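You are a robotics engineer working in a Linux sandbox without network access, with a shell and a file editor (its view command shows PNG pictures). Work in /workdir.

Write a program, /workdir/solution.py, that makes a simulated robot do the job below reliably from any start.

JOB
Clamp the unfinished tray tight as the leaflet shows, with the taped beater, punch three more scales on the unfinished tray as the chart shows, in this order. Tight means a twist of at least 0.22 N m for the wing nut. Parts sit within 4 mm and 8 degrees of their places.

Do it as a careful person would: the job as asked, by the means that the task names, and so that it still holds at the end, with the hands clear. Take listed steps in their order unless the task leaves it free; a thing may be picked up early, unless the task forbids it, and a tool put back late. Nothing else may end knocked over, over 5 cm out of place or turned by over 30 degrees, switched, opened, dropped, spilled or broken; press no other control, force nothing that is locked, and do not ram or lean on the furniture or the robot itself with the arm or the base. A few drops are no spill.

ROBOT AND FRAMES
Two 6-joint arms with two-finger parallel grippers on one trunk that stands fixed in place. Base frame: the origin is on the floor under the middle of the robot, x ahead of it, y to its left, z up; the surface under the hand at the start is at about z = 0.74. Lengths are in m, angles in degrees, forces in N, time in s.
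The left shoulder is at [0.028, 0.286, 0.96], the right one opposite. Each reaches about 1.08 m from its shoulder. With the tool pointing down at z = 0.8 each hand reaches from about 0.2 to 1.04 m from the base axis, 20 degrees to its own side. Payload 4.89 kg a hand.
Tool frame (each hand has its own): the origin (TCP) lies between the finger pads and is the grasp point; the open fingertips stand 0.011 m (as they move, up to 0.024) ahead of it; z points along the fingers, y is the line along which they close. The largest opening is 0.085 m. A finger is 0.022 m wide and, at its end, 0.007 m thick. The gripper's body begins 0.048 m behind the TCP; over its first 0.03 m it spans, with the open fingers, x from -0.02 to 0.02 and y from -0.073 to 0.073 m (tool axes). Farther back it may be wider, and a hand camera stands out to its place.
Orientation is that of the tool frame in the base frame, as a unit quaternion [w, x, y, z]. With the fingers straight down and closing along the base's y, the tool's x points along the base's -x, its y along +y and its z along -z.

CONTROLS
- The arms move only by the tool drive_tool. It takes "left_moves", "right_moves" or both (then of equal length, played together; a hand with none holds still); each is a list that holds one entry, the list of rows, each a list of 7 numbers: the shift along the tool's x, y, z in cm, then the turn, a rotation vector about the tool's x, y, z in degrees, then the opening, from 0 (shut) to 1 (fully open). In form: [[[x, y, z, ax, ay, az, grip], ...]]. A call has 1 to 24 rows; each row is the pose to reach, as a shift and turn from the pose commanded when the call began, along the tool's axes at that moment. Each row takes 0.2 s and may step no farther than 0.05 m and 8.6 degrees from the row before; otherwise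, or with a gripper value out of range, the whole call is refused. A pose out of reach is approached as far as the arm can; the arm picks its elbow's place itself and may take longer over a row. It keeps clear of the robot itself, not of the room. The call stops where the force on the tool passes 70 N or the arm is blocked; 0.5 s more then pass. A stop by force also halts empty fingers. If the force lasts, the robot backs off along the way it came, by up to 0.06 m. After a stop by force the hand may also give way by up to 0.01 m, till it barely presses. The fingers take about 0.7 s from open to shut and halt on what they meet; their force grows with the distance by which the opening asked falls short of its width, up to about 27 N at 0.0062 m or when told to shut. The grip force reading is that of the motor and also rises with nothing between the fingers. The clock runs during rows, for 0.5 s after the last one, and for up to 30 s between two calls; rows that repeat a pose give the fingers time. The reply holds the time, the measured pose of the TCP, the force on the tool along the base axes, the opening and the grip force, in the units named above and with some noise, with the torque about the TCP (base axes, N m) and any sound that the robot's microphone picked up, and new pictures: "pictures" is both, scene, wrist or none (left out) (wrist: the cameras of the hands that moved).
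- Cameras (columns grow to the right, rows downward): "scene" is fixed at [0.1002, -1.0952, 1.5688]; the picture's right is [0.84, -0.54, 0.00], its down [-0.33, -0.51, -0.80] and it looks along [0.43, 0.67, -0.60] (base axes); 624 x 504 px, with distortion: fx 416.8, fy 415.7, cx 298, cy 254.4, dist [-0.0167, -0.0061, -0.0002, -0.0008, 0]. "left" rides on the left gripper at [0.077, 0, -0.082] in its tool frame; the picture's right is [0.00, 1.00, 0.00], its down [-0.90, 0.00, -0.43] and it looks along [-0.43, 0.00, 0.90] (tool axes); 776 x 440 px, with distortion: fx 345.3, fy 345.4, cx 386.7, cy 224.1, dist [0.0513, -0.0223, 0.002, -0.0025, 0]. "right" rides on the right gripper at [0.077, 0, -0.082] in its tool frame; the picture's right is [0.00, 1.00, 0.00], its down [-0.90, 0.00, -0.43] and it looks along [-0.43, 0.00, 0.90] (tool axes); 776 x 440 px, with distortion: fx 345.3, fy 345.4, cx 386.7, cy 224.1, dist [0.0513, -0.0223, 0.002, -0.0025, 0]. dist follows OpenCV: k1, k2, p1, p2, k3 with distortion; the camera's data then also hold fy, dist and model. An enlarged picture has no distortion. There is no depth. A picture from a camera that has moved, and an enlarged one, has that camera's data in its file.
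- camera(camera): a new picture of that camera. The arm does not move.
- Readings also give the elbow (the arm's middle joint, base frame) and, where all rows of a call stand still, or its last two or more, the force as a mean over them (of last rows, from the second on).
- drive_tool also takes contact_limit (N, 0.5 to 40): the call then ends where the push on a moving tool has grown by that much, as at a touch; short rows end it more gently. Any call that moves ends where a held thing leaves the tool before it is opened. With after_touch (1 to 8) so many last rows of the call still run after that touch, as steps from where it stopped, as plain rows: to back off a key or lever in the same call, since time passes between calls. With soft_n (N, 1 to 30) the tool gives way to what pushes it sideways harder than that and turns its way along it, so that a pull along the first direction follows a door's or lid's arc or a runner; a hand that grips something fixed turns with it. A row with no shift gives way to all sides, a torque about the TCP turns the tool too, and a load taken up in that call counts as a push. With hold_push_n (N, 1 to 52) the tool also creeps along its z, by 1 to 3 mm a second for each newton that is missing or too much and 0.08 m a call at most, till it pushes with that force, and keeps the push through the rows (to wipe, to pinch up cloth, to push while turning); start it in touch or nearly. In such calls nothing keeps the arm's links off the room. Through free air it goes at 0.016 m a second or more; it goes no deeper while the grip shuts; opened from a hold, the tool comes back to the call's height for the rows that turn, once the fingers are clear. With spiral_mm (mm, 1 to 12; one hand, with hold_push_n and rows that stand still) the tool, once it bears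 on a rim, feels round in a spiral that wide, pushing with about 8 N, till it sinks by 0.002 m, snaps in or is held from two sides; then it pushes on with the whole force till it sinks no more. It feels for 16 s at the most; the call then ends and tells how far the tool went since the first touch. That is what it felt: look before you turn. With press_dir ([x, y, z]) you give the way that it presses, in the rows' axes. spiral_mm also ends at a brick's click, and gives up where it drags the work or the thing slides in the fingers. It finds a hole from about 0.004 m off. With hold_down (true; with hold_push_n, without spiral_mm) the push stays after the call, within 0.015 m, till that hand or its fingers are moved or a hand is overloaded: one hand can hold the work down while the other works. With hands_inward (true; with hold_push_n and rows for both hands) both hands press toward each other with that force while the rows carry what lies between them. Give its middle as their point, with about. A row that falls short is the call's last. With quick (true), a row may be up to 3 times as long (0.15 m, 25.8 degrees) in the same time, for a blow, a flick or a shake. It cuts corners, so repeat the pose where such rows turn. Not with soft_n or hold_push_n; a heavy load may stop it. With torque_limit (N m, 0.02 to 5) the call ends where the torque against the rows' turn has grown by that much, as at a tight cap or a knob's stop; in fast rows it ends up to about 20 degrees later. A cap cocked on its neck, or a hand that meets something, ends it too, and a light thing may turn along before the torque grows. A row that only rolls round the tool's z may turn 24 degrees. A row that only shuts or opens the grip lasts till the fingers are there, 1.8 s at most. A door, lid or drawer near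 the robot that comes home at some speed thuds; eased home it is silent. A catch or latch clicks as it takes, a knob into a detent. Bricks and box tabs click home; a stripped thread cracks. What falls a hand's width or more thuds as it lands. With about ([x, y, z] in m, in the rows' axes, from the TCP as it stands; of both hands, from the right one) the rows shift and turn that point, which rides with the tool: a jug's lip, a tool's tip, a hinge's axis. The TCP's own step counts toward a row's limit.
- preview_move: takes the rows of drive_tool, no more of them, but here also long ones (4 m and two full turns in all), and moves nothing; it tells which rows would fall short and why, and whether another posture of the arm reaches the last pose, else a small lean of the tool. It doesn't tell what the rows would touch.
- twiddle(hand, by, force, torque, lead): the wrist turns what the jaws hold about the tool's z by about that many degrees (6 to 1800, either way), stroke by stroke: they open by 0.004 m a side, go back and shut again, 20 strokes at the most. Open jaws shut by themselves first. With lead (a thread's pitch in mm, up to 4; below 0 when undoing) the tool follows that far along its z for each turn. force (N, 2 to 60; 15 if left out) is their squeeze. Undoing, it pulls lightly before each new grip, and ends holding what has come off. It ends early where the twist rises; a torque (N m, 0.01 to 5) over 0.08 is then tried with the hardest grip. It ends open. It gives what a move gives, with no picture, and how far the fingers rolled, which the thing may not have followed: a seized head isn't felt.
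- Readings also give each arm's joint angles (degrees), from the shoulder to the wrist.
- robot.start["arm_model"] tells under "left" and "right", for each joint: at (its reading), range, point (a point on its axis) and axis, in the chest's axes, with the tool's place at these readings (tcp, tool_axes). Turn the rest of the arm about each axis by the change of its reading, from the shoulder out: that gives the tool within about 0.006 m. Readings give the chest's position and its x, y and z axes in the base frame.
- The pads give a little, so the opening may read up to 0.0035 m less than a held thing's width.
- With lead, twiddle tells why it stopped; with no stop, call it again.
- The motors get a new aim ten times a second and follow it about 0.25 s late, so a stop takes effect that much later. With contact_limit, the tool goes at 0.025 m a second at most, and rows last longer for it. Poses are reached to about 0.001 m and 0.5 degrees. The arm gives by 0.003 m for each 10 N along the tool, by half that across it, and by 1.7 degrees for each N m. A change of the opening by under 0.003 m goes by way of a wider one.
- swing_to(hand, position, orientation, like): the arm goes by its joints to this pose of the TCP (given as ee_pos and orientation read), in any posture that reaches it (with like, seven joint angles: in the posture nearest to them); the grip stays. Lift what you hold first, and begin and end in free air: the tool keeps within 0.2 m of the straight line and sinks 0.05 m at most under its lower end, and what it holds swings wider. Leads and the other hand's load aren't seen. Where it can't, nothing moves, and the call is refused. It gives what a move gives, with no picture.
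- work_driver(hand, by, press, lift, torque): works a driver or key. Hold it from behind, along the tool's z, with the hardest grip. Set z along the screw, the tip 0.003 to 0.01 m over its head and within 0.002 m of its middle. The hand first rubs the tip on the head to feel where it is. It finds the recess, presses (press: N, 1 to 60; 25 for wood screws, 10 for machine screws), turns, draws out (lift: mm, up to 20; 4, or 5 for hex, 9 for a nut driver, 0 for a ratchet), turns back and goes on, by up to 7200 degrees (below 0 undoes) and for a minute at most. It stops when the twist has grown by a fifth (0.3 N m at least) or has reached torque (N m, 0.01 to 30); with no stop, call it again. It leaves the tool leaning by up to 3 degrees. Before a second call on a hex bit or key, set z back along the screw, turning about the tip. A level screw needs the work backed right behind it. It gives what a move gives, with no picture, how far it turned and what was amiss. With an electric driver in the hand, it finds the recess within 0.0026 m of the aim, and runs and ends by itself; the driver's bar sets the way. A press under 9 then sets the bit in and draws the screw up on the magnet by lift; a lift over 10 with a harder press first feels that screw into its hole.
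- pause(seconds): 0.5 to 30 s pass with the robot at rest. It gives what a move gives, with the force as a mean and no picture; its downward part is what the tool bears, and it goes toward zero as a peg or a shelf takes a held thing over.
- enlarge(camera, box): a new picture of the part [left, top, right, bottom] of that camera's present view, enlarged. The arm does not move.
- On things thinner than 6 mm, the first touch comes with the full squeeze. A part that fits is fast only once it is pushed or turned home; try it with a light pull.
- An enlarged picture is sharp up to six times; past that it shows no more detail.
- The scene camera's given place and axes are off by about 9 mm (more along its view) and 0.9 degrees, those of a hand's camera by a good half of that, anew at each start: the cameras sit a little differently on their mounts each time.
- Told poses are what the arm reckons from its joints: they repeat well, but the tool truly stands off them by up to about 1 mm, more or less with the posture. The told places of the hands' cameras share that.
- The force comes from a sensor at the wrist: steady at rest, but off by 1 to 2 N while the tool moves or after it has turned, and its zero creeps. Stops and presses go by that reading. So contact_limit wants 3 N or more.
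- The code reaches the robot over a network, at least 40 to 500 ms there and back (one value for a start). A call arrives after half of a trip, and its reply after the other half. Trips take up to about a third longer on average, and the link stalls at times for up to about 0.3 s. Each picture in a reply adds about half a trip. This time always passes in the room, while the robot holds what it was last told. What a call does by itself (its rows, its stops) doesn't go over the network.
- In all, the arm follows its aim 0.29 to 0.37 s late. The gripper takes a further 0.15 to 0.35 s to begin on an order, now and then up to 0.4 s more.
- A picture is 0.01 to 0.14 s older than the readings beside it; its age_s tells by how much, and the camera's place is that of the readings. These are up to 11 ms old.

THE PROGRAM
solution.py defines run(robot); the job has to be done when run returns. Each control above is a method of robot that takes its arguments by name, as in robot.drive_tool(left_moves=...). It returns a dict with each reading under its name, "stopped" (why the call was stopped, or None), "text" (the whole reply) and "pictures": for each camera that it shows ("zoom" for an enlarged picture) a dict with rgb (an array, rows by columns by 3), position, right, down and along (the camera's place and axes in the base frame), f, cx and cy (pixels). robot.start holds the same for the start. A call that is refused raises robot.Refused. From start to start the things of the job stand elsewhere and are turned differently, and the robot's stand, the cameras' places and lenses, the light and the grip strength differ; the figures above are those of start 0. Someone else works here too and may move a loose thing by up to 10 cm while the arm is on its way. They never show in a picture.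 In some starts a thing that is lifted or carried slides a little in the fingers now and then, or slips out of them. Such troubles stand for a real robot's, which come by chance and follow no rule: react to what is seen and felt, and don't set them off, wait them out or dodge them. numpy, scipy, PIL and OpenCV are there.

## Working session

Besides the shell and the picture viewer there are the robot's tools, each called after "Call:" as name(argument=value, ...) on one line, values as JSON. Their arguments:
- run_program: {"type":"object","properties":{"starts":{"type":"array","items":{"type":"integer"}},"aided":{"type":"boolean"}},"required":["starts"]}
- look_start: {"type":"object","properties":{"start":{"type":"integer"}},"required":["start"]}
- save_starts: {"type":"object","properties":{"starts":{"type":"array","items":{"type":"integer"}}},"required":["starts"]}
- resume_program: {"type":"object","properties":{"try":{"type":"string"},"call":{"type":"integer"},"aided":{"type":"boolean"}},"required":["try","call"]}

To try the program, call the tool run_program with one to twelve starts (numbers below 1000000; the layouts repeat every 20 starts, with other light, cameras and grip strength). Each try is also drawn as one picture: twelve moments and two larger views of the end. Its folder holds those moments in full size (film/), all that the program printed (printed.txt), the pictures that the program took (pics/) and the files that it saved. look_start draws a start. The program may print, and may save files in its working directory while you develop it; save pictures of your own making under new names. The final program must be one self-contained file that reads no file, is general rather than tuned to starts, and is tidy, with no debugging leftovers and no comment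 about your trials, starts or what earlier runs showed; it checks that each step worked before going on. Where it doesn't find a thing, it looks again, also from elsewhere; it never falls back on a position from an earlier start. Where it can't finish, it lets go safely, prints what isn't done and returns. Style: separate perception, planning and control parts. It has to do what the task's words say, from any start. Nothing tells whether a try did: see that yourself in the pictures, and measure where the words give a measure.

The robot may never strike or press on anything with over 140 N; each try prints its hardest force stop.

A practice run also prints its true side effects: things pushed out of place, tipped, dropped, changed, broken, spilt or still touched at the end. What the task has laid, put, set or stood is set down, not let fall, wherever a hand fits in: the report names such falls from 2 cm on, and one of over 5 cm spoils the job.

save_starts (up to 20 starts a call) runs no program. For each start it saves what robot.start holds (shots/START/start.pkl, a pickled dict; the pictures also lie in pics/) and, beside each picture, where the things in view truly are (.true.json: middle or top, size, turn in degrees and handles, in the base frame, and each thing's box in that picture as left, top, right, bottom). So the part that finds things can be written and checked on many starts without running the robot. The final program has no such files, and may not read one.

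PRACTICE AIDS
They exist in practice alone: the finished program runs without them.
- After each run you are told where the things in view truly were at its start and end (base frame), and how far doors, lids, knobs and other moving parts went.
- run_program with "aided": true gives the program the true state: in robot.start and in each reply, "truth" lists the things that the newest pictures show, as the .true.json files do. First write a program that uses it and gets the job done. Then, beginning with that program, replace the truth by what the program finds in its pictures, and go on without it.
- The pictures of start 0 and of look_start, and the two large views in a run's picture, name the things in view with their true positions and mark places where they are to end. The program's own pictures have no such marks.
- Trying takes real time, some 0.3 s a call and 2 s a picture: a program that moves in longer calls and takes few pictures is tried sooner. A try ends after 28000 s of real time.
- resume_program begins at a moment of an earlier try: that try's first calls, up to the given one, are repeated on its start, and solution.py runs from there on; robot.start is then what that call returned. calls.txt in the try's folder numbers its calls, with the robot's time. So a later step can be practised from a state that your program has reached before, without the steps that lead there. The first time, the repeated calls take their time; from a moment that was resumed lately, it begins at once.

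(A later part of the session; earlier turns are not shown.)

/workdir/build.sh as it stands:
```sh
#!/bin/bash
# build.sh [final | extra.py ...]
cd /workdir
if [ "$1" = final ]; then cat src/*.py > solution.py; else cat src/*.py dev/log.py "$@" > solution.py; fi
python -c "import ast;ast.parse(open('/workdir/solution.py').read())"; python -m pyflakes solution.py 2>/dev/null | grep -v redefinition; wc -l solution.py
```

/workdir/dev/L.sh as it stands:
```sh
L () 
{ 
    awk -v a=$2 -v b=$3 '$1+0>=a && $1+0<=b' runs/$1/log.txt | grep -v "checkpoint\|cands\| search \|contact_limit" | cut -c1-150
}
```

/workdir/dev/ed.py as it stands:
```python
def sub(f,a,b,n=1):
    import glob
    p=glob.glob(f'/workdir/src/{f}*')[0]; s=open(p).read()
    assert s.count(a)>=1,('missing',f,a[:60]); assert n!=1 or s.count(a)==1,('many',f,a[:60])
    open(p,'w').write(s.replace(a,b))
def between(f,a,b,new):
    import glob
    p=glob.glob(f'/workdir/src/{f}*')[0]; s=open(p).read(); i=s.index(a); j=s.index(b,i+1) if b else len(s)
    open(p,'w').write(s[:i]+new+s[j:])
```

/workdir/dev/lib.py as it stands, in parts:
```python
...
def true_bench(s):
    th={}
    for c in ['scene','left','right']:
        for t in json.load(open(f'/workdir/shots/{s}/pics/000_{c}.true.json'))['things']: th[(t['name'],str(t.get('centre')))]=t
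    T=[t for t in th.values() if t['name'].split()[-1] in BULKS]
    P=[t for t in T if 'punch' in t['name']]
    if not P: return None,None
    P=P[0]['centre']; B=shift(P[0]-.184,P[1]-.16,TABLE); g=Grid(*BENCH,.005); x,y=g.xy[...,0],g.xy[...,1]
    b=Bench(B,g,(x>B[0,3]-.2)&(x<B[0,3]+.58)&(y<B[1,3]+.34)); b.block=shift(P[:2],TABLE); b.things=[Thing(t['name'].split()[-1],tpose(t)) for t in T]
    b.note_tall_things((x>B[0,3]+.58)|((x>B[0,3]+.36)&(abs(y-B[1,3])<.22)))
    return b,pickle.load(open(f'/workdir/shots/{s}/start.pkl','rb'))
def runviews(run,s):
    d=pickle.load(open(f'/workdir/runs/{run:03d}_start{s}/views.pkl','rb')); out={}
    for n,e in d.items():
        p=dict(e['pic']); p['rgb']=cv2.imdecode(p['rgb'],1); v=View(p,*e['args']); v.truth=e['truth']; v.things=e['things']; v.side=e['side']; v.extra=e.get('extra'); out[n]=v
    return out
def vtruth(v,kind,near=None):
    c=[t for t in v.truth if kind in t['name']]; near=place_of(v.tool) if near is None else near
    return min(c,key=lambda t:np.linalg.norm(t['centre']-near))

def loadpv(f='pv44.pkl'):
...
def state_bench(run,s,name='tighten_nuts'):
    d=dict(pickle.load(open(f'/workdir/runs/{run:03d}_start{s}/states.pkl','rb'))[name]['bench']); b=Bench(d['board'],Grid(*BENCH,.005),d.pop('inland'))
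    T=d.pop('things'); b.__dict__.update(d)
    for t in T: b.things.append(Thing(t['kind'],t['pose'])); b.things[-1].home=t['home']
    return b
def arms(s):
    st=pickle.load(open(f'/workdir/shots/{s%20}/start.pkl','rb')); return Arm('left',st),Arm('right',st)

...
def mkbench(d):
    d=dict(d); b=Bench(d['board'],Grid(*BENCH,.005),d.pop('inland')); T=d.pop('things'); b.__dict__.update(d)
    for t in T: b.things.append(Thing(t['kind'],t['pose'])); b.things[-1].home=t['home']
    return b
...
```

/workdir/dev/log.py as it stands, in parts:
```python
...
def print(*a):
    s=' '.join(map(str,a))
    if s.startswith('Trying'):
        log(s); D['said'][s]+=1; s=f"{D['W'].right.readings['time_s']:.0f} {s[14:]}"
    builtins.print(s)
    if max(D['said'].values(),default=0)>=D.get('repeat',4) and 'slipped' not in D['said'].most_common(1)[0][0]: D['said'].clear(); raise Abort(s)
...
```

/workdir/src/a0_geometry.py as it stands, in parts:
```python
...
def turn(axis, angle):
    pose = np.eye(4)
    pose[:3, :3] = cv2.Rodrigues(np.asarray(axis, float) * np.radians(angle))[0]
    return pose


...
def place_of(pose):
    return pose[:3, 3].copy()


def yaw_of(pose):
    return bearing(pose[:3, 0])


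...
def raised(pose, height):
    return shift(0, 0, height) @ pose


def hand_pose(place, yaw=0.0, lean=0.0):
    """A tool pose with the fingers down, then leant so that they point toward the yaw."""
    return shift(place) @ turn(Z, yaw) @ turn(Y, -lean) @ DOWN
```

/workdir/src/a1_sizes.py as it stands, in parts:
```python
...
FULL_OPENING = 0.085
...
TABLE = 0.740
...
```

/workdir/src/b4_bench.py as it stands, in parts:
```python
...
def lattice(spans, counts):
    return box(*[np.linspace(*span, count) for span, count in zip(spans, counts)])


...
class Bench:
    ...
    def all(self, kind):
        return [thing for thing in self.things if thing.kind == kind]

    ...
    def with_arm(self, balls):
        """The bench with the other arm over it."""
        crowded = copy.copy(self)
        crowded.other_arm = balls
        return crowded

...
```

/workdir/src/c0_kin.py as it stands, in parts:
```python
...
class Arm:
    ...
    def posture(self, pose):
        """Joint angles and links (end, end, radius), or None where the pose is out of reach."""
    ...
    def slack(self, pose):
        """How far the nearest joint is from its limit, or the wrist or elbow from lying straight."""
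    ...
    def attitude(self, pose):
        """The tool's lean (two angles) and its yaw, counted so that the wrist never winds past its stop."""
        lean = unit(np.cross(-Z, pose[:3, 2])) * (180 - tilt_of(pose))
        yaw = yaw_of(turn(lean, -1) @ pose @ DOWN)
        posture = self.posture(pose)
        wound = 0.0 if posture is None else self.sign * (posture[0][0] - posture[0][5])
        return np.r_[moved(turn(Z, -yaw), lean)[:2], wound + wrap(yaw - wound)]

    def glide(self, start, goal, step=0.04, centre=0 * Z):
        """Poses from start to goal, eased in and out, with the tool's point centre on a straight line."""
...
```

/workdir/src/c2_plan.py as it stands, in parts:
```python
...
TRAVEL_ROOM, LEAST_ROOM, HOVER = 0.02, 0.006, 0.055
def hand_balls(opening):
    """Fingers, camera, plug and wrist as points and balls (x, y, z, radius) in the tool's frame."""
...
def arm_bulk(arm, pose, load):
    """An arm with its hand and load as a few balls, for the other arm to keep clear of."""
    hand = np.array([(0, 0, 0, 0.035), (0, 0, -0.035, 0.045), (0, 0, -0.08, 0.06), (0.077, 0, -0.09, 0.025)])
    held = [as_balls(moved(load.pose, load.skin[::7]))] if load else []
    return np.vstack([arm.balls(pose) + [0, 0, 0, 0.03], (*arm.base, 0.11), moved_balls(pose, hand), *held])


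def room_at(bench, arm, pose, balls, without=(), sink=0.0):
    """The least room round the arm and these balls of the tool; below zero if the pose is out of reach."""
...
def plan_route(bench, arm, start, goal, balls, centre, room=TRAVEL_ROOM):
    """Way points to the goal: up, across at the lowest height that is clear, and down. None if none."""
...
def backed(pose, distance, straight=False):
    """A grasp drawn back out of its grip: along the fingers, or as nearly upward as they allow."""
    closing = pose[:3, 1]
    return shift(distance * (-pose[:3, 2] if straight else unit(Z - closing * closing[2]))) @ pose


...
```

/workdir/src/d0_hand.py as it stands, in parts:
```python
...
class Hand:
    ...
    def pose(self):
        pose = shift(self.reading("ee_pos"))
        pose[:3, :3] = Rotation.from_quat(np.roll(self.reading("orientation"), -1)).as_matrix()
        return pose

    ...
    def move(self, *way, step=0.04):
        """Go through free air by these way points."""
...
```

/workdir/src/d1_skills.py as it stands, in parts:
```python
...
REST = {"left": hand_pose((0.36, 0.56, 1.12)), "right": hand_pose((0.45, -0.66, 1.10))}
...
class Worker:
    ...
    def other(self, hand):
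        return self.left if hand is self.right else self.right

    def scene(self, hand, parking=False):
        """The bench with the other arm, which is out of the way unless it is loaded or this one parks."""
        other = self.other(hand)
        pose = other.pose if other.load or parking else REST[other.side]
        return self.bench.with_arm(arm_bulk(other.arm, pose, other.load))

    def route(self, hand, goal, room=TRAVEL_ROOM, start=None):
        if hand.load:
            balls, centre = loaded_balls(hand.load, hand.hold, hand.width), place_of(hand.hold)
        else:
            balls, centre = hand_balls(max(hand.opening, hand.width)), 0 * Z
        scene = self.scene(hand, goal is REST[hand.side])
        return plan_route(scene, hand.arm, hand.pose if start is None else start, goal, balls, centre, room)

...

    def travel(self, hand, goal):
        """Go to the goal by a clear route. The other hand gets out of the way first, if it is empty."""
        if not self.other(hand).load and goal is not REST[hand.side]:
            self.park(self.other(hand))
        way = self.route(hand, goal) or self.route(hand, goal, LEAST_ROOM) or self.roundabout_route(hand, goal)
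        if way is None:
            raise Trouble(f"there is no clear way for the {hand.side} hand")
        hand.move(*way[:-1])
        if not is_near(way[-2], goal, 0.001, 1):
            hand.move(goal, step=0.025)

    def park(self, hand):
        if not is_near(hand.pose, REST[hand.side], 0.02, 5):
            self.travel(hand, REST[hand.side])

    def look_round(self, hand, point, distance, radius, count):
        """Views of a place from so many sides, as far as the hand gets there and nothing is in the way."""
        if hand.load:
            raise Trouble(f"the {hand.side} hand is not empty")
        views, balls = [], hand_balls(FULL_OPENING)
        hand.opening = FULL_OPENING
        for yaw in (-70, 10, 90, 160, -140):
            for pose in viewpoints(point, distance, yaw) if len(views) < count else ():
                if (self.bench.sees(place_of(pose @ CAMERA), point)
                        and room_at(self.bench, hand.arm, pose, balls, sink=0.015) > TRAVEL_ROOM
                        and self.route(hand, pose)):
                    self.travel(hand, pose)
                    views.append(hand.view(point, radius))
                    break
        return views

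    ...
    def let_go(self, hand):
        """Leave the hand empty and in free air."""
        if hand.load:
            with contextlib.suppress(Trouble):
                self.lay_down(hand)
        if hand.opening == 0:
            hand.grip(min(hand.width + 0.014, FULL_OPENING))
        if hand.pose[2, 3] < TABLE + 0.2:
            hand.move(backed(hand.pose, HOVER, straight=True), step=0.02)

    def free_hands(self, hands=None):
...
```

```bash
cd /workdir/dev; export OMP_NUM_THREADS=1; python - <<'E'
from ed import *
sub('c2','''    return None


# ---- Grasps''','''    return None


def plan_escape(bench, arm, start, balls):
    """The nearest upright pose in free air that the tool can glide to from a cramped pose, or None."""
    for way in sorted(lattice(((-0.16, 0.16), (-0.16, 0.16), (0.04, 0.2)), (5, 5, 3)), key=np.linalg.norm):
        goal = hand_pose(place_of(start) + way, arm.attitude(start)[2])
        if min(room_at(bench, arm, raised(goal, height), balls) for height in (-0.015, 0.1)) > TRAVEL_ROOM:
            if all(room_at(bench, arm, pose, balls) > LEAST_ROOM for pose in arm.glide(start, goal, 0.025)[1:]):
                return goal
    return None


# ---- Grasps''')
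sub('d1','''    def travel(self, hand, goal):
        """Go to the goal by a clear route. The other hand gets out of the way first, if it is empty."""
        if not self.other(hand).load and goal is not REST[hand.side]:
            self.park(self.other(hand))
''','''    def get_clear(self, hand):
        """Straighten up an empty hand if no route leads away from where it is."""
        if not hand.load and not self.route(hand, REST[hand.side]):
            balls = hand_balls(max(hand.opening, hand.width))
            free = plan_escape(self.scene(hand, parking=True), hand.arm, hand.pose, balls)
            if free is not None:
                hand.move(free, step=0.025)

    def travel(self, hand, goal):
        """Go to the goal by a clear route. The other hand gets out of the way first, if it is empty."""
        if not self.other(hand).load and goal is not REST[hand.side]:
            self.park(self.other(hand))
        self.get_clear(hand)
''')
sub('d1','''        views, balls = [], hand_balls(FULL_OPENING)
        hand.opening = FULL_OPENING
''','''        self.get_clear(hand)
        views, balls = [], hand_balls(FULL_OPENING)
        hand.opening = FULL_OPENING
''')
sub('d1','''        if hand.pose[2, 3] < TABLE + 0.2:
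            hand.move(backed(hand.pose, HOVER, straight=True), step=0.02)
''','''        away = backed(hand.pose, HOVER, straight=True)
        here, there = (room_at(self.bench, hand.arm, pose, hand_balls(hand.width)) for pose in (hand.pose, away))
        if hand.pose[2, 3] < TABLE + 0.2 and there > min(here, LEAST_ROOM):
            hand.move(away, step=0.02)
''')
E
grep -n "def free_hands" -A5 ../src/d1_skills.py
cat > t49.py <<'E'
from lib import *
from multiprocessing import Pool
def one(i):
    rng=np.random.default_rng(i); s=(92,83,89)[i%3]; b=state_bench(48,s); L,R=arms(s); A,O,side,os_=((R,L,'right','left'),(L,R,'left','right'))[i%4==3]
    sc=b.with_arm(arm_bulk(O,REST[os_],None)); balls=hand_balls(.07)
    while True:
        p=hand_pose(place_of(b.board)+(rng.uniform(-.25,.3),rng.uniform(-.35,.35),rng.uniform(.04,.14)),rng.uniform(0,360),rng.uniform(0,62))@turn(Z,rng.choice([0,180]))
        if room_at(sc,A,p,balls)>.004: break
    t0=time.time(); r=plan_route(sc,A,p,REST[side],balls,0*Z); t1=time.time()
    if r: return 'ok',t1-t0
    f=plan_escape(sc,A,p,balls); t2=time.time()
    if f is None: return ('noescape' if not plan_route(sc,A,p,REST[side],balls,0*Z,LEAST_ROOM) else 'least'),t2-t0
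    return ('escaped' if plan_route(sc,A,f,REST[side],balls,0*Z) else 'stuck2'),t2-t0
if __name__=='__main__':
    with Pool(2) as P: R=P.map(one,range(300))
    for k in set(r[0] for r in R): print(k,sum(r[0]==k for r in R),np.mean([r[1] for r in R if r[0]==k]))
E
time python t49.py
```

```text
327:    def free_hands(self, hands=None):
328-        for hand in hands or (self.right, self.left):
329-            with contextlib.suppress(Trouble):
330-                self.let_go(hand)
331-
332-    def stand_back(self):
ok 300 0.11037908713022868
real	0m19.814s
user	0m35.949s
sys	0m0.820s
```

```bash
cd /workdir/dev; export OMP_NUM_THREADS=1; cat > t50.py <<'E'
from lib import *
for s,place,yaw,tilt in((103,(.4452,.0255,.820),-29.8,118.2),):
    st=pickle.load(open(f'/workdir/runs/052_start{s}/states.pkl','rb')); b=mkbench(list(st.values())[-1]['bench']); L,R=arms(s)
    sc=b.with_arm(arm_bulk(L,REST['left'],None)); balls=hand_balls(.07)
    for roll in (0,180):
        p=hand_pose(place,yaw+180-roll,180-tilt)@turn(Z,roll); print(roll,yaw_of(p))
        for k in range(4):
            q=backed(p,k*HOVER,True); print(k,place_of(q),R.slack(q),R.posture(q) and R.posture(q)[0],room_at(sc,R,q,balls),bool(plan_route(sc,R,q,REST['right'],balls,0*Z,LEAST_ROOM)),plan_escape(sc,R,q,balls) is not None)
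E
python t50.py
```

```text
0 -29.80000000000001
0 [0.4452 0.0255 0.82  ] 17.4530847484628 [  19.1105   43.2762   87.822    80.307    48.3771 -151.5469] -0.02264375959830356 True True
1 [0.4873 0.0014 0.846 ] 14.938151479280492 [  16.0272   43.9153   81.4089   72.9019   50.7942 -154.0618] -0.017323418284609884 True True
2 [ 0.5293 -0.0227  0.872 ] 12.787382228805967 [  13.2084   45.3834   73.8803   65.5146   53.0483 -156.2126] 0.004044936482707331 True True
3 [ 0.5714 -0.0468  0.898 ] 10.934201297023804 [  10.6365   47.7763   64.9803   57.9204   55.1369 -158.0658] 0.08171291570992331 True True
180 -29.79999999999999
0 [0.4452 0.0255 0.82  ] 10.382439636176201 [ 56.8465  43.0163 109.3645 158.6069 151.6176 -97.0687] 0.035113064189179116 True True
1 [0.4031 0.0496 0.846 ] 10.234963357931463 [ 61.6662  38.642  107.8723 143.7824 151.765  -86.8997] 0.02344573765523729 True True
2 [0.3611 0.0737 0.872 ] 10.813799720133517 [ 66.3747  35.3885 104.6759 128.7215 151.1862 -77.1047] -0.018972323564679663 False True
3 [0.319  0.0978 0.898 ] 12.011386524227532 [ 70.9189  33.4759  99.9567 114.3024 149.9886 -68.17  ] -0.04662173890969075 False False
```

```bash
cd /workdir/dev; python - <<'E'
from ed import *
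between('c2','def plan_escape','# ---- Grasps','')
between('d1','    def get_clear','    def travel','')
sub('d1','        self.get_clear(hand)\n','',2)
E
cd ..; ./build.sh
```

```text
2803 solution.py
```

Call:
run_program(starts=[110,120,131,132,133,134,135,136,137,138,139,142], aided=true)

```text
start 110: the program ran to its end; ended at 1159 s after 525 calls; force stops 0; side effects: none; picture: runs/053_start110/film.png
truly, at the start (base frame, m): ring pad middle [0.688, -0.345, 0.747], turned -95.0 degrees; unfinished tray middle [0.75, -0.693, 0.761], turned -165.0 degrees; clamp strap middle [0.285, -0.216, 0.746], turned 39.0 degrees; clamp strap middle [0.284, -0.293, 0.746], turned -18.0 degrees; wing nut middle [0.309, -0.132, 0.753], turned 91.0 degrees; wing nut middle [0.372, -0.528, 0.753], turned 5.0 degrees; taped beater middle [0.477, 0.047, 0.755], turned -5.0 degrees; orange punch middle [0.639, -0.07, 0.796], turned 0.0 degrees
truly, at the end (base frame, m): ring pad middle [0.455, -0.229, 0.777], turned -95.0 degrees; unfinished tray middle [0.455, -0.229, 0.805], turned -92.0 degrees; clamp strap middle [0.456, -0.051, 0.832], turned 90.0 degrees; clamp strap middle [0.456, -0.408, 0.832], turned -90.0 degrees; wing nut middle [0.455, -0.051, 0.851], turned 85.0 degrees; wing nut middle [0.455, -0.409, 0.851], turned 15.0 degrees; taped beater middle [0.479, 0.057, 0.755], turned -5.0 degrees
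126 the nut is no longer where it was.
The tray is clamped and three scales are punched.
1159.2 end calls 525 cpu 99

start 120: the program ran to its end; ended at 1170 s after 453 calls; force stops 0; side effects: none; picture: runs/053_start120/film.png
truly, at the start (base frame, m): ring pad middle [0.689, -0.206, 0.747], turned -168.0 degrees; unfinished tray middle [0.706, -0.603, 0.761], turned 170.0 degrees; clamp strap middle [0.312, -0.109, 0.746], turned 55.0 degrees; clamp strap middle [0.43, -0.456, 0.746], turned -36.0 degrees; wing nut middle [0.288, -0.004, 0.753], turned -156.0 degrees; wing nut middle [0.29, -0.404, 0.753], turned -140.0 degrees; taped beater middle [0.53, 0.135, 0.755], turned -3.0 degrees; orange punch middle [0.639, 0.03, 0.796], turned 0.0 degrees
truly, at the end (base frame, m): ring pad middle [0.455, -0.13, 0.777], turned -167.0 degrees; unfinished tray middle [0.455, -0.13, 0.805], turned -90.0 degrees; clamp strap middle [0.455, 0.049, 0.832], turned 90.0 degrees; clamp strap middle [0.455, -0.308, 0.832], turned -90.0 degrees; wing nut middle [0.455, 0.049, 0.851], turned 115.0 degrees; wing nut middle [0.455, -0.309, 0.851], turned -161.0 degrees; taped beater middle [0.546, 0.144, 0.755], turned -4.0 degrees
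The tray is clamped and three scales are punched.
1169.9 end calls 453 cpu 73

start 131: the program ran to its end; ended at 1324 s after 563 calls; force stops 0; side effects: bench punch tipped; picture: runs/053_start131/film.png
truly, at the start (base frame, m): ring pad middle [0.668, -0.36, 0.747], turned 142.0 degrees; unfinished tray middle [0.578, -0.804, 0.761], turned -59.0 degrees; clamp strap middle [0.327, -0.508, 0.746], turned 165.0 degrees; clamp strap middle [0.303, -0.264, 0.746], turned 93.0 degrees; wing nut middle [0.29, 0.014, 0.753], turned 82.0 degrees; wing nut middle [0.434, -0.53, 0.753], turned 174.0 degrees; taped beater middle [0.515, 0.047, 0.755], turned 5.0 degrees; orange punch middle [0.639, -0.07, 0.796], turned 0.0 degrees
truly, at the end (base frame, m): ring pad middle [0.455, -0.23, 0.777], turned 142.0 degrees; unfinished tray middle [0.455, -0.23, 0.805], turned -92.0 degrees; clamp strap middle [0.454, -0.408, 0.832], turned 90.0 degrees; clamp strap middle [0.455, -0.052, 0.832], turned 90.0 degrees; wing nut middle [0.455, -0.051, 0.851], turned 81.0 degrees; wing nut middle [0.455, -0.409, 0.851], turned -159.0 degrees; taped beater middle [0.522, -0.74, 0.755], turned -43.0 degrees
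861 the punch is not where the fingers should hold it.
987 the punch is not where the fingers should hold it.
1131 the punch is not where the fingers should hold it.
1258 the punch is not where the fingers should hold it.
Not done: punch the second scale, punch the third scale, put the tools back, see that the tray still sits in its place.
1324.0 ABORT
1324.0 end calls 563 cpu 77

start 132: the program ran to its end; ended at 1563 s after 649 calls; force stops 0; side effects: none; picture: runs/053_start132/film.png
truly, at the start (base frame, m): ring pad middle [0.794, -0.092, 0.747], turned -71.0 degrees; unfinished tray middle [0.866, -0.555, 0.761], turned -145.0 degrees; clamp strap middle [0.409, -0.212, 0.746], turned 165.0 degrees; clamp strap middle [0.407, -0.106, 0.746], turned 129.0 degrees; wing nut middle [0.406, 0.024, 0.753], turned 84.0 degrees; wing nut middle [0.391, -0.301, 0.753], turned -14.0 degrees; taped beater middle [0.663, 0.211, 0.755], turned 1.0 degrees; orange punch middle [0.739, 0.08, 0.796], turned 0.0 degrees
truly, at the end (base frame, m): ring pad middle [0.554, -0.08, 0.777], turned -68.0 degrees; unfinished tray middle [0.555, -0.08, 0.805], turned -89.0 degrees; clamp strap middle [0.555, 0.099, 0.832], turned -90.0 degrees; clamp strap middle [0.556, -0.258, 0.832], turned 90.0 degrees; wing nut middle [0.555, 0.099, 0.851], turned 87.0 degrees; wing nut middle [0.555, -0.259, 0.851], turned -126.0 degrees; taped beater middle [0.664, 0.211, 0.755], turned 1.0 degrees
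truly, parts that move: light switch rocker turns from -7 (shut) to 7 (open) degrees: 7 at the start, 7 to 7 on the way, 7 at the end
143 the fingers did not close on the nut as they should.
The tray is clamped and three scales are punched.
1563.3 end calls 649 cpu 183

start 133: the program ran to its end; ended at 983 s after 462 calls; force stops 0; side effects: none; picture: runs/053_start133/film.png
truly, at the start (base frame, m): ring pad middle [0.698, -0.252, 0.747], turned 85.0 degrees; unfinished tray middle [0.758, -0.577, 0.761], turned -81.0 degrees; clamp strap middle [0.283, -0.02, 0.746], turned 38.0 degrees; clamp strap middle [0.307, -0.371, 0.746], turned 32.0 degrees; wing nut middle [0.295, 0.118, 0.753], turned 107.0 degrees; wing nut middle [0.43, -0.437, 0.753], turned 95.0 degrees; taped beater middle [0.43, 0.19, 0.755], turned 178.0 degrees; orange punch middle [0.639, 0.03, 0.796], turned 0.0 degrees
truly, at the end (base frame, m): ring pad middle [0.454, -0.129, 0.777], turned 86.0 degrees; unfinished tray middle [0.455, -0.131, 0.805], turned -89.0 degrees; clamp strap middle [0.455, 0.049, 0.832], turned 90.0 degrees; clamp strap middle [0.455, -0.31, 0.832], turned 90.0 degrees; wing nut middle [0.455, 0.049, 0.851], turned 87.0 degrees; wing nut middle [0.455, -0.309, 0.851], turned 53.0 degrees; taped beater middle [0.43, 0.19, 0.755], turned 178.0 degrees
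truly, parts that move: light switch rocker turns from -7 (shut) to 7 (open) degrees: 7 at the start, 7 to 7 on the way, 7 at the end
100 the pad is no longer where it was.
The tray is clamped and three scales are punched.
 982.7 end calls 462 cpu 82

start 134: the program ran to its end; ended at 1064 s after 463 calls; force stops 0; side effects: none; picture: runs/053_start134/film.png
truly, at the start (base frame, m): ring pad middle [0.68, -0.271, 0.747], turned -95.0 degrees; unfinished tray middle [0.677, -0.66, 0.761], turned 170.0 degrees; clamp strap middle [0.291, -0.046, 0.746], turned -162.0 degrees; clamp strap middle [0.307, -0.41, 0.746], turned 107.0 degrees; wing nut middle [0.304, -0.218, 0.753], turned 148.0 degrees; wing nut middle [0.288, -0.32, 0.753], turned 14.0 degrees; taped beater middle [0.515, 0.104, 0.755], turned -7.0 degrees; orange punch middle [0.639, -0.02, 0.796], turned 0.0 degrees
truly, at the end (base frame, m): ring pad middle [0.455, -0.181, 0.777], turned -95.0 degrees; unfinished tray middle [0.455, -0.18, 0.805], turned -91.0 degrees; clamp strap middle [0.455, -0.001, 0.832], turned -90.0 degrees; clamp strap middle [0.456, -0.358, 0.832], turned 90.0 degrees; wing nut middle [0.455, -0.359, 0.851], turned 50.0 degrees; wing nut middle [0.455, -0.001, 0.851], turned 85.0 degrees; taped beater middle [0.516, 0.104, 0.755], turned -7.0 degrees
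The tray is clamped and three scales are punched.
1063.5 end calls 463 cpu 77

start 135: the program ran to its end; ended at 1057 s after 432 calls; force stops 0; side effects: none; picture: runs/053_start135/film.png
truly, at the start (base frame, m): ring pad middle [0.724, -0.178, 0.747], turned -34.0 degrees; unfinished tray middle [0.606, -0.655, 0.761], turned 80.0 degrees; clamp strap middle [0.353, 0.012, 0.746], turned 111.0 degrees; clamp strap middle [0.366, -0.42, 0.746], turned -88.0 degrees; wing nut middle [0.34, -0.217, 0.753], turned 131.0 degrees; wing nut middle [0.346, -0.301, 0.753], turned 109.0 degrees; taped beater middle [0.535, 0.146, 0.755], turned 4.0 degrees; orange punch middle [0.689, 0.03, 0.796], turned 0.0 degrees
truly, at the end (base frame, m): ring pad middle [0.505, -0.13, 0.777], turned -34.0 degrees; unfinished tray middle [0.505, -0.13, 0.805], turned -89.0 degrees; clamp strap middle [0.505, 0.048, 0.832], turned 90.0 degrees; clamp strap middle [0.506, -0.308, 0.832], turned -90.0 degrees; wing nut middle [0.505, 0.049, 0.851], turned 91.0 degrees; wing nut middle [0.505, -0.309, 0.851], turned 49.0 degrees; taped beater middle [0.534, 0.165, 0.755], turned 3.0 degrees
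The tray is clamped and three scales are punched.
1056.6 end calls 432 cpu 61

start 136: the program ran to its end; ended at 1107 s after 488 calls; force stops 0; side effects: none; picture: runs/053_start136/film.png
truly, at the start (base frame, m): ring pad middle [0.692, -0.113, 0.747], turned -177.0 degrees; unfinished tray middle [0.774, -0.603, 0.761], turned 120.0 degrees; clamp strap middle [0.31, -0.085, 0.746], turned -94.0 degrees; clamp strap middle [0.422, -0.41, 0.746], turned 159.0 degrees; wing nut middle [0.289, -0.012, 0.753], turned -147.0 degrees; wing nut middle [0.496, -0.401, 0.753], turned -121.0 degrees; taped beater middle [0.444, 0.165, 0.755], turned -3.0 degrees; orange punch middle [0.639, 0.03, 0.796], turned 0.0 degrees
truly, at the end (base frame, m): ring pad middle [0.455, -0.13, 0.777], turned -174.0 degrees; unfinished tray middle [0.455, -0.13, 0.805], turned -88.0 degrees; clamp strap middle [0.455, -0.31, 0.832], turned 90.0 degrees; clamp strap middle [0.455, 0.049, 0.832], turned -90.0 degrees; wing nut middle [0.455, 0.049, 0.851], turned 119.0 degrees; wing nut middle [0.455, -0.309, 0.851], turned -130.0 degrees; taped beater middle [0.446, 0.166, 0.755], turned -3.0 degrees
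291 the strap slipped out of the fingers.
The tray is clamped and three scales are punched.
1107.4 end calls 488 cpu 98

start 137: the program ran to its end; ended at 1127 s after 515 calls; force stops 0; side effects: none; picture: runs/053_start137/film.png
truly, at the start (base frame, m): ring pad middle [0.659, -0.17, 0.747], turned 76.0 degrees; unfinished tray middle [0.669, -0.603, 0.761], turned 179.0 degrees; clamp strap middle [0.289, -0.04, 0.746], turned -95.0 degrees; clamp strap middle [0.302, -0.15, 0.746], turned 137.0 degrees; wing nut middle [0.285, 0.049, 0.753], turned 34.0 degrees; wing nut middle [0.351, -0.382, 0.753], turned 60.0 degrees; taped beater middle [0.437, 0.153, 0.755], turned -166.0 degrees; orange punch middle [0.639, 0.03, 0.796], turned 0.0 degrees
truly, at the end (base frame, m): ring pad middle [0.455, -0.131, 0.777], turned 74.0 degrees; unfinished tray middle [0.455, -0.13, 0.805], turned -91.0 degrees; clamp strap middle [0.455, 0.048, 0.832], turned -90.0 degrees; clamp strap middle [0.455, -0.308, 0.832], turned 90.0 degrees; wing nut middle [0.455, 0.049, 0.851], turned -66.0 degrees; wing nut middle [0.455, -0.309, 0.851], turned 53.0 degrees; taped beater middle [0.436, 0.154, 0.755], turned -166.0 degrees
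218 the tray is no longer where it was.
The tray is clamped and three scales are punched.
1127.1 end calls 515 cpu 79

start 138: the program ran to its end; ended at 2365 s after 948 calls; force stops 0; side effects: bench punch tipped; picture: runs/053_start138/film.png
truly, at the start (base frame, m): ring pad middle [0.721, -0.067, 0.747], turned -32.0 degrees; unfinished tray middle [0.635, -0.497, 0.761], turned 80.0 degrees; clamp strap middle [0.334, 0.08, 0.746], turned -134.0 degrees; clamp strap middle [0.377, -0.367, 0.746], turned 129.0 degrees; wing nut middle [0.343, -0.141, 0.753], turned -134.0 degrees; wing nut middle [0.331, -0.197, 0.753], turned 5.0 degrees; taped beater middle [0.584, 0.199, 0.755], turned -2.0 degrees; orange punch middle [0.689, 0.08, 0.796], turned 0.0 degrees
truly, at the end (base frame, m): ring pad middle [0.505, -0.08, 0.777], turned -33.0 degrees; unfinished tray middle [0.505, -0.08, 0.805], turned -90.0 degrees; clamp strap middle [0.505, 0.098, 0.832], turned -90.0 degrees; clamp strap middle [0.506, -0.258, 0.832], turned 90.0 degrees; wing nut middle [0.505, -0.259, 0.851], turned -129.0 degrees; wing nut middle [0.505, 0.099, 0.851], turned -91.0 degrees; taped beater middle [0.581, -0.56, 0.755], turned -39.0 degrees
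367 the strap slipped out of the fingers.
445 the strap slipped out of the fingers.
1326 the punch does not come to stand on its place.
1574 the punch does not come to stand on its place.
1646 the beater slipped out of the fingers.
1738 the punch slipped out of the fingers.
2066 the punch does not come to stand on its place.
2145 the beater slipped out of the fingers.
2296 the punch does not come to stand on its place.
Not done: punch the third scale, put the tools back, see that the tray still sits in its place.
2365.2 ABORT
2365.2 end calls 948 cpu 141

start 139: the program ran to its end; ended at 1879 s after 744 calls; force stops 0; side effects: none; picture: runs/053_start139/film.png
truly, at the start (base frame, m): ring pad middle [0.681, -0.113, 0.747], turned 81.0 degrees; unfinished tray middle [0.662, -0.554, 0.761], turned -57.0 degrees; clamp strap middle [0.298, -0.11, 0.746], turned 13.0 degrees; clamp strap middle [0.3, -0.286, 0.746], turned -101.0 degrees; wing nut middle [0.281, 0.14, 0.753], turned 16.0 degrees; wing nut middle [0.309, -0.389, 0.753], turned 135.0 degrees; taped beater middle [0.529, 0.193, 0.755], turned 1.0 degrees; orange punch middle [0.639, 0.08, 0.796], turned 0.0 degrees
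truly, at the end (base frame, m): ring pad middle [0.455, -0.08, 0.777], turned 82.0 degrees; unfinished tray middle [0.456, -0.081, 0.805], turned -90.0 degrees; clamp strap middle [0.455, 0.098, 0.832], turned 90.0 degrees; clamp strap middle [0.455, -0.259, 0.832], turned -90.0 degrees; wing nut middle [0.455, 0.099, 0.851], turned -64.0 degrees; wing nut middle [0.455, -0.259, 0.851], turned -179.0 degrees; taped beater middle [0.53, 0.191, 0.755], turned 0.0 degrees
358 the nut slipped out of the fingers.
428 the right hand fell short on its way.
931 the beater slipped out of the fingers.
1290 the beater slipped out of the fingers.
1448 the punch slipped out of the fingers.
The tray is clamped and three scales are punched.
1878.8 end calls 744 cpu 118

start 142: the program ran to its end; ended at 1165 s after 487 calls; force stops 0; side effects: none; picture: runs/053_start142/film.png
truly, at the start (base frame, m): ring pad middle [0.737, -0.149, 0.747], turned -91.0 degrees; unfinished tray middle [0.557, -0.542, 0.761], turned 91.0 degrees; clamp strap middle [0.375, -0.044, 0.746], turned -86.0 degrees; clamp strap middle [0.332, -0.238, 0.746], turned 92.0 degrees; wing nut middle [0.321, 0.199, 0.753], turned -148.0 degrees; wing nut middle [0.505, -0.337, 0.753], turned -8.0 degrees; taped beater middle [0.54, 0.183, 0.755], turned 167.0 degrees; orange punch middle [0.689, 0.08, 0.796], turned 0.0 degrees; clamping leaflet middle [0.962, -0.043, 0.873], turned -85.0 degrees
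truly, at the end (base frame, m): ring pad middle [0.506, -0.081, 0.777], turned -89.0 degrees; unfinished tray middle [0.504, -0.081, 0.805], turned -91.0 degrees; clamp strap middle [0.506, -0.258, 0.832], turned -90.0 degrees; clamp strap middle [0.506, 0.098, 0.832], turned 90.0 degrees; wing nut middle [0.505, 0.099, 0.851], turned 123.0 degrees; wing nut middle [0.505, -0.259, 0.851], turned -129.0 degrees; taped beater middle [0.544, 0.202, 0.755], turned 167.0 degrees
The tray is clamped and three scales are punched.
1165.2 end calls 487 cpu 70
```

```bash
cd /workdir; . dev/L.sh; L 053_start131 700 1000 | grep -v "touch\|load\|call" ; echo; L 053_start138 1130 1580 | grep -v "touch\|call"
```

```text
 701.9  inspect 282 tray 1.23 (455.6,-230.8,784.0 y-91.7 t0.0) err[ 0.6 -0.8 -0. ] yaw0.3 tilt 0.0/0 
 708.6  confirm 285 beater 0.79 (516.6,46.0,740.0 y5.0 t0.0) err[ 1.6 -1.   0. ] yaw-0.0 tilt 0.0/0 
 716.2 take 289 beater (499.4,44.9,766.5 y-175.3 t169.8) w 0.0468 cost 2 
 733.8  confirm 294 punch 1.00 (640.0,-70.3,748.0 y-0.1 t0.0) err[ 1.  -0.3  0. ] yaw-0.1 tilt 0.0/2 
 740.1 take 297 punch (640.3,-70.1,845.9 y180.0 t179.8) w 0.0101 cost 0 
 750.8  confirm 303 punch 1.00 (639.6,-70.0,748.0 y-44.7 t0.4) err[ 0.9 -2.   0. ] yaw0.3 tilt 0.4/3 
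 757.1 take 306 punch (633.5,-63.2,815.3 y136.1 t125.1) w 0.0125 cost 0 
 761.9  spin 310 0
 780.5  punch 320 0.50 off [0.7 0.8 0.1] moved [ 1.   0.3 -1.7] tie [-0.6  0.1] err[-0.7 -1.6  0. ] yaw0.3 tilt 2.2/3 F [-0.7  0.3  2.4]
 786.9  punch 325 0.49 off [ 0.6  0.1 -0. ] moved [ 0.3  0.1 -0.1] tie [-0.6 -0. ] err[ 0.2 -0.8 -0. ] yaw-0.2 tilt 0.4/1 F [-0.9  1.   3.4]
 801.3 strike 330 
 801.3  punch 332 0.54 off [ 0.9  0.2 -0. ] moved [-0.2  0.  -0. ] tie [-0.6  0.1] err[-0.1 -0.8 -0. ] yaw-0.0 tilt 0.3/1 F [0.1 0.5 3.4]
 816.2 strike 337 
 816.2  punch 339 0.44 off [1.  0.4 0. ] moved [ 0.9  0.1 -0.3] tie [-0.7  0.2] err[ 0.  -0.8 -0. ] yaw0.0 tilt 0.4/1 F [-0.2  0.   3.3]
 825.3  punch 344 0.49 off [ 0.4  0.4 -0. ] moved [-0.3 -0.   0.2] tie [-0.7  0.2] err[-0.5 -1.6 -0. ] yaw-0.6 tilt 0.4/1 F [-0.9  0.1  3.4]
 839.5 strike 349 
 841.4  cut 351 0.73
 841.4  cut 351 0.78
 854.6  punch 360 0.36 off [ 7.8 -0.   0.3] moved [ 7.8  0.2 -1.7] tie [-0.6  0.4] err[-2.6 -3.3  0. ] yaw-0.1 tilt 6.0/1 F [-0.1  0.3  2.8]
 861.4  punch 365 0.33 off [-1.6 -0.1 -0. ] moved [-1.8  0.1 -0.2] tie [-0.6  0.4] err[-1.6 -2.7 -0.1] yaw0.0 tilt 1.3/5 F [-0.6  0.2  2.7]
 861.4 Trying again: the punch is not where the fingers should hold it.
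 901.1  confirm 376 punch 1.00 (640.0,-70.3,748.0 y-45.3 t0.0) err[-0.  -1.3  0. ] yaw-0.3 tilt 0.0/3 
 901.1 put 376 (640.0,-70.3,748.0 y-45.3 t0.0) 
 928.0  confirm 387 beater 0.80 (516.4,46.1,740.0 y4.8 t0.0) err[ 2.4 -0.9  0. ] yaw-0.2 tilt 0.0/0 
 928.0 put 387 (515.5,46.1,740.0 y4.9 t0.0) 
 932.3  confirm 390 beater 0.88 (515.1,46.0,740.0 y4.7 t0.0) err[ 1.1 -1.   0. ] yaw-0.3 tilt 0.0/0 
 939.7 take 394 beater (494.7,44.5,764.7 y-174.8 t179.7) w 0.0468 cost 2 
 957.1  confirm 400 punch 1.00 (640.0,-70.3,748.0 y-45.3 t0.0) err[-0.  -1.3  0. ] yaw-0.3 tilt 0.0/3 
 963.2 take 403 punch (633.4,-63.1,815.6 y134.8 t124.6) w 0.0125 cost 0 
 968.0  spin 407 0
 987.2  punch 417 0.33 off [-2.2  0.5 -0. ] moved [-2.1  0.6 -2.3] tie [-0.9 -0. ] err[-0.2 -0.5 -0.1] yaw-0.4 tilt 2.5/2 F [-1.1  0.6  2.5]
 987.2 Trying again: the punch is not where the fingers should hold it.

1132.6  load 408 beater slid [ 0.4 -0.   0.3] 0.4 err[-0.1  0.2 -0.7] yaw-0.5 tilt 0.4/0
1142.7  punch 413 0.69 off [ 0.3  1.  -0. ] moved [-0.7 -0.2 -0.6] tie [-0.7 -0.1] err[ 0.5  0.4 -0. ] yaw0.1 tilt 0.4/1 F [-0.5  0.3  3.1]
1150.8  punch 418 0.69 off [-0.2  0.1 -0. ] moved [ 0.2 -0.   0.1] tie [-0.7 -0.2] err[-0.   0.1 -0. ] yaw0.1 tilt 0.1/0 F [-0.1 -0.4  2.9]
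1166.6 strike 423 
1166.6  load 424 beater slid [-2.3  0.1  0. ] 2.3 err[ 0.3 -0.  -1. ] yaw0.3 tilt 1.9/2
1166.6  punch 425 0.69 off [0.1 0.5 0. ] moved [0.3 0.1 0. ] tie [-0.6  0.2] err[ 0.1 -0.2 -0. ] yaw0.1 tilt 0.2/0 F [ 0.4 -0.6  3.2]
1183.3 strike 430 
1183.3  load 431 beater slid [-1.4 -0.   2.8] 2.0 err[-0.4  0.5  0. ] yaw0.1 tilt 0.6/0
1183.3  punch 432 0.70 off [0.4 0.5 0. ] moved [ 0.2 -0.   0. ] tie [-0.3 -0. ] err[ 0.   0.7 -0. ] yaw0.1 tilt 0.4/1 F [0.6 0.  4.4]
1200.2 strike 437 
1202.5  cut 439 0.68
1202.5  cut 439 0.78
1205.2  load 441 punch slid [-0.4  0.  -0.3] 0.0 err[0.1 0.3 1.3] yaw0.0 tilt 0.3/0
1207.7  load 443 beater slid [-1.6 -0.1  0.5] 0.1 err[ 0.3  0.3 -0.1] yaw-0.3 tilt 0.2/1
1217.5  punch 448 0.67 off [-0.9 -0.  -0. ] moved [-0.4  0.1 -1.4] tie [-0.4  0. ] err[-0.1  0.6 -0. ] yaw0.2 tilt 0.3/0 F [0.6 0.7 2.6]
1225.3  punch 453 0.67 off [ 0.6 -0.1  0. ] moved [-0.2 -0.  -0.1] tie [-0.4  0. ] err[ 0.7  0.9 -1. ] yaw0.1 tilt 0.3/0 F [-0.7  0.7  2.7]
1241.1 strike 458 
1241.1  load 459 beater slid [-1.7 -0.   0.7] 0.1 err[ 0.  -0.1 -0.6] yaw0.1 tilt 0.3/1
1241.1  punch 460 0.66 off [0.7 0.5 0. ] moved [1.1 0.3 0.1] tie [-0.3 -0. ] err[ 0.2  0.8 -1. ] yaw0.2 tilt 0.8/1 F [0.5 1.2 3.9]
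1258.0 strike 465 
1258.0  load 466 beater slid [-1.6  0.  -0.3] 0.1 err[-0.3  0.7 -0.6] yaw0.2 tilt 0.1/0
1258.0  punch 467 0.66 off [ 0.8 -0.3 -0. ] moved [-0.2 -0.3 -0.1] tie [-0.4 -0. ] err[ 0.5  0.2 -1. ] yaw0.2 tilt 0.9/1 F [0.7 1.3 3.6]
1275.0 strike 472 
1277.2  cut 474 0.29
1277.2  cut 474 0.83
1280.2  cut 476 0.29
1280.2  cut 476 0.88
1283.7  cut 478 0.29
1283.7  cut 478 0.85
1283.7  load 479 beater slid [ 0.3 -0.2  2.8] 1.4 err[ 0.1  0.6 -0.3] yaw-0.2 tilt 1.7/2
1294.9  punch 484 0.60 off [-0.8  0.4  0. ] moved [-0.8  0.  -0.2] tie [-0.3 -0.1] err[ 0.7  0.9 -1. ] yaw-0.2 tilt 0.7/0 F [-0.2  0.1  2.3]
1302.6  punch 489 0.67 off [ 1.  -0.1  0. ] moved [ 1.6 -0.   0.3] tie [-0.2 -0.1] err[ 0.1 -0.1 -1. ] yaw-0.0 tilt 1.1/1 F [-0.7 -0.1  2.7]
1310.5  punch 494 0.60 off [-1.1 -0.1 -0. ] moved [-1.2  0.  -0.1] tie [-0.3 -0.1] err[ 0.5  0.5 -1. ] yaw-0.1 tilt 0.6/0 F [0.1 0.4 2.9]
1318.3  punch 499 0.67 off [1.  0.2 0. ] moved [ 1.1 -0.1 -0. ] tie [-0.3 -0.1] err[-0.1  0.7 -1. ] yaw0.3 tilt 0.8/0 F [-0.7  0.2  3.2]
1326.3  punch 504 0.63 off [-1.3 -0.3 -0. ] moved [-1.   0.2  0.2] tie [-0.3 -0.1] err[ 0.6  0.8 -0. ] yaw-0.1 tilt 0.5/0 F [0.  0.4 3.1]
1326.3 Trying again: the punch does not come to stand on its place.
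1339.1  load 508 punch slid [-0.9 -0.  -0.7] 0.0 err[-0.4  0.7  1. ] yaw0.5 tilt 0.2/0
1350.9  confirm 513 punch 1.00 (690.0,80.5,748.0 y-44.6 t0.0) err[ 1.  -1.5  0. ] yaw0.4 tilt 0.0/3 
1350.9 put 513 (690.0,80.5,748.0 y-44.6 t0.0) 
1370.4  load 519 beater slid [ 0.7 -0.1  2.8] 2.3 err[0.3 0.1 0.6] yaw0.4 tilt 2.4/3
1380.2  confirm 524 beater 0.89 (586.3,198.3,740.0 y-2.4 t0.0) err[0.3 0.3 0. ] yaw-0.4 tilt 0.0/0 
1380.2 put 524 (585.5,198.3,740.0 y-2.4 t0.0) 
1386.3  confirm 527 beater 0.87 (586.7,198.5,740.0 y-2.4 t0.0) err[0.7 0.5 0. ] yaw-0.4 tilt 0.0/0 
1394.8 take 531 beater (566.8,199.4,764.7 y177.9 t179.8) w 0.0467 cost 2 
1413.9  confirm 537 punch 1.00 (690.0,80.5,748.0 y-44.6 t0.0) err[ 1.  -1.5  0. ] yaw0.4 tilt 0.0/3 
1421.5 take 540 punch (683.0,86.7,815.0 y135.4 t125.0) w 0.0125 cost 0 
1424.1  load 542 punch slid [0.1 0.  0.1] 0.0 err[ 1.2 -0.5 -0.1] yaw0.4 tilt 0.0/3
1427.2  load 544 punch slid [0.1 0.  0.1] 0.0 err[ 1.4 -1.5 -0.3] yaw0.4 tilt 0.0/3
1427.2  spin 544 0
1435.0  load 547 punch slid [-0.2 -0.  -0.1] 0.0 err[-1.1 -1.8  0.2] yaw0.1 tilt 0.1/3
1441.3  cut 550 0.29
1441.3  cut 550 0.88
1444.4  cut 552 0.34
1444.4  cut 552 0.88
1447.8  cut 554 0.29
1447.8  cut 554 0.88
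1447.8  load 555 beater slid [ 0.8 -0.5  0.4] 0.6 err[-0.3 -0.3 -1.1] yaw-0.3 tilt 0.5/0
1458.9  punch 560 0.75 off [ 1.  -0.3  0.1] moved [ 1.3 -0.5 -0.4] tie [-0.4  0. ] err[ 0.2 -0.3 -0. ] yaw0.1 tilt 3.6/3 F [-0.1  0.5  3.1]
1467.0  punch 565 0.65 off [-1.4  0.6  0. ] moved [-1.1 -0.1 -0.3] tie [-0.3  0.1] err[ 0.3  0.4 -0. ] yaw0.1 tilt 0.4/0 F [-0.4 -0.1  2.8]
1475.0  punch 570 0.69 off [ 0.8 -0.3  0. ] moved [ 0.4 -0.  -0.3] tie [-0.3  0. ] err[-0.1  0.8 -1. ] yaw0.0 tilt 0.6/0 F [-0.4  0.2  2.7]
1482.9  punch 575 0.61 off [-0.9  0.4 -0. ] moved [-0.7 -0.   0. ] tie [-0.4  0.1] err[ 0.8  1.2 -1. ] yaw0.1 tilt 0.4/0 F [0.2 0.7 2.8]
1490.8  punch 580 0.67 off [-0.7  0.1 -0. ] moved [ 0.1  0.1 -0. ] tie [-0.3  0. ] err[ 0.5  0.5 -1. ] yaw0.1 tilt 0.3/0 F [0.5 0.7 2.8]
1506.6 strike 585 
1506.6  load 586 beater slid [ 0.1 -0.1  3.9] 0.3 err[-0.6 -0.3 -1.1] yaw-0.3 tilt 0.6/0
1506.6  punch 587 0.62 off [-0.9 -0.  -0. ] moved [0.5 0.  0.2] tie [-0.5 -0.2] err[ 0.5  0.9 -0. ] yaw0.2 tilt 0.4/0 F [0.3 0.2 3.3]
1523.2 strike 592 
1525.3  cut 594 0.24
1525.3  cut 594 0.83
1528.3  cut 596 0.29
1528.3  cut 596 0.88
1531.7  cut 598 0.24
1531.7  cut 598 0.83
1531.7  load 599 beater slid [-2.1  0.  -0.2] 0.8 err[ 0.  -0.2 -0.8] yaw-0.3 tilt 0.2/1
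1542.9  punch 604 0.65 off [0.8 0.7 0. ] moved [ 0.3  0.1 -0.3] tie [-0.4  0.3] err[ 0.5  0.4 -1. ] yaw0.2 tilt 0.6/1 F [-0.6  0.4  1.6]
1550.9  punch 609 0.67 off [ 0.7 -0.2  0. ] moved [ 0.4  0.  -0.1] tie [-0.4  0.3] err[-0.1  0.2 -1. ] yaw0.1 tilt 0.9/0 F [-0.4  0.1  2.6]
1558.7  punch 614 0.62 off [-1.1 -0.4 -0. ] moved [-1.  -0.2  0.3] tie [-0.4  0.3] err[ 0.7  0.6 -0. ] yaw0.1 tilt 0.6/1 F [-0.1  0.   2.7]
1566.4  punch 619 0.64 off [0.8 0.1 0. ] moved [ 0.8  0.  -0.2] tie [-0.4  0.3] err[ 0.2  0.7 -1. ] yaw0.2 tilt 0.8/0 F [-0.2  1.   2.9]
1574.2  punch 624 0.61 off [ 0.8 -0.3 -0. ] moved [ 0.5 -0.   0. ] tie [-0.4  0.3] err[-0.3  0.8 -1. ] yaw0.5 tilt 0.5/0 F [-0.6  0.3  3.4]
1574.2 Trying again: the punch does not come to stand on its place.
```

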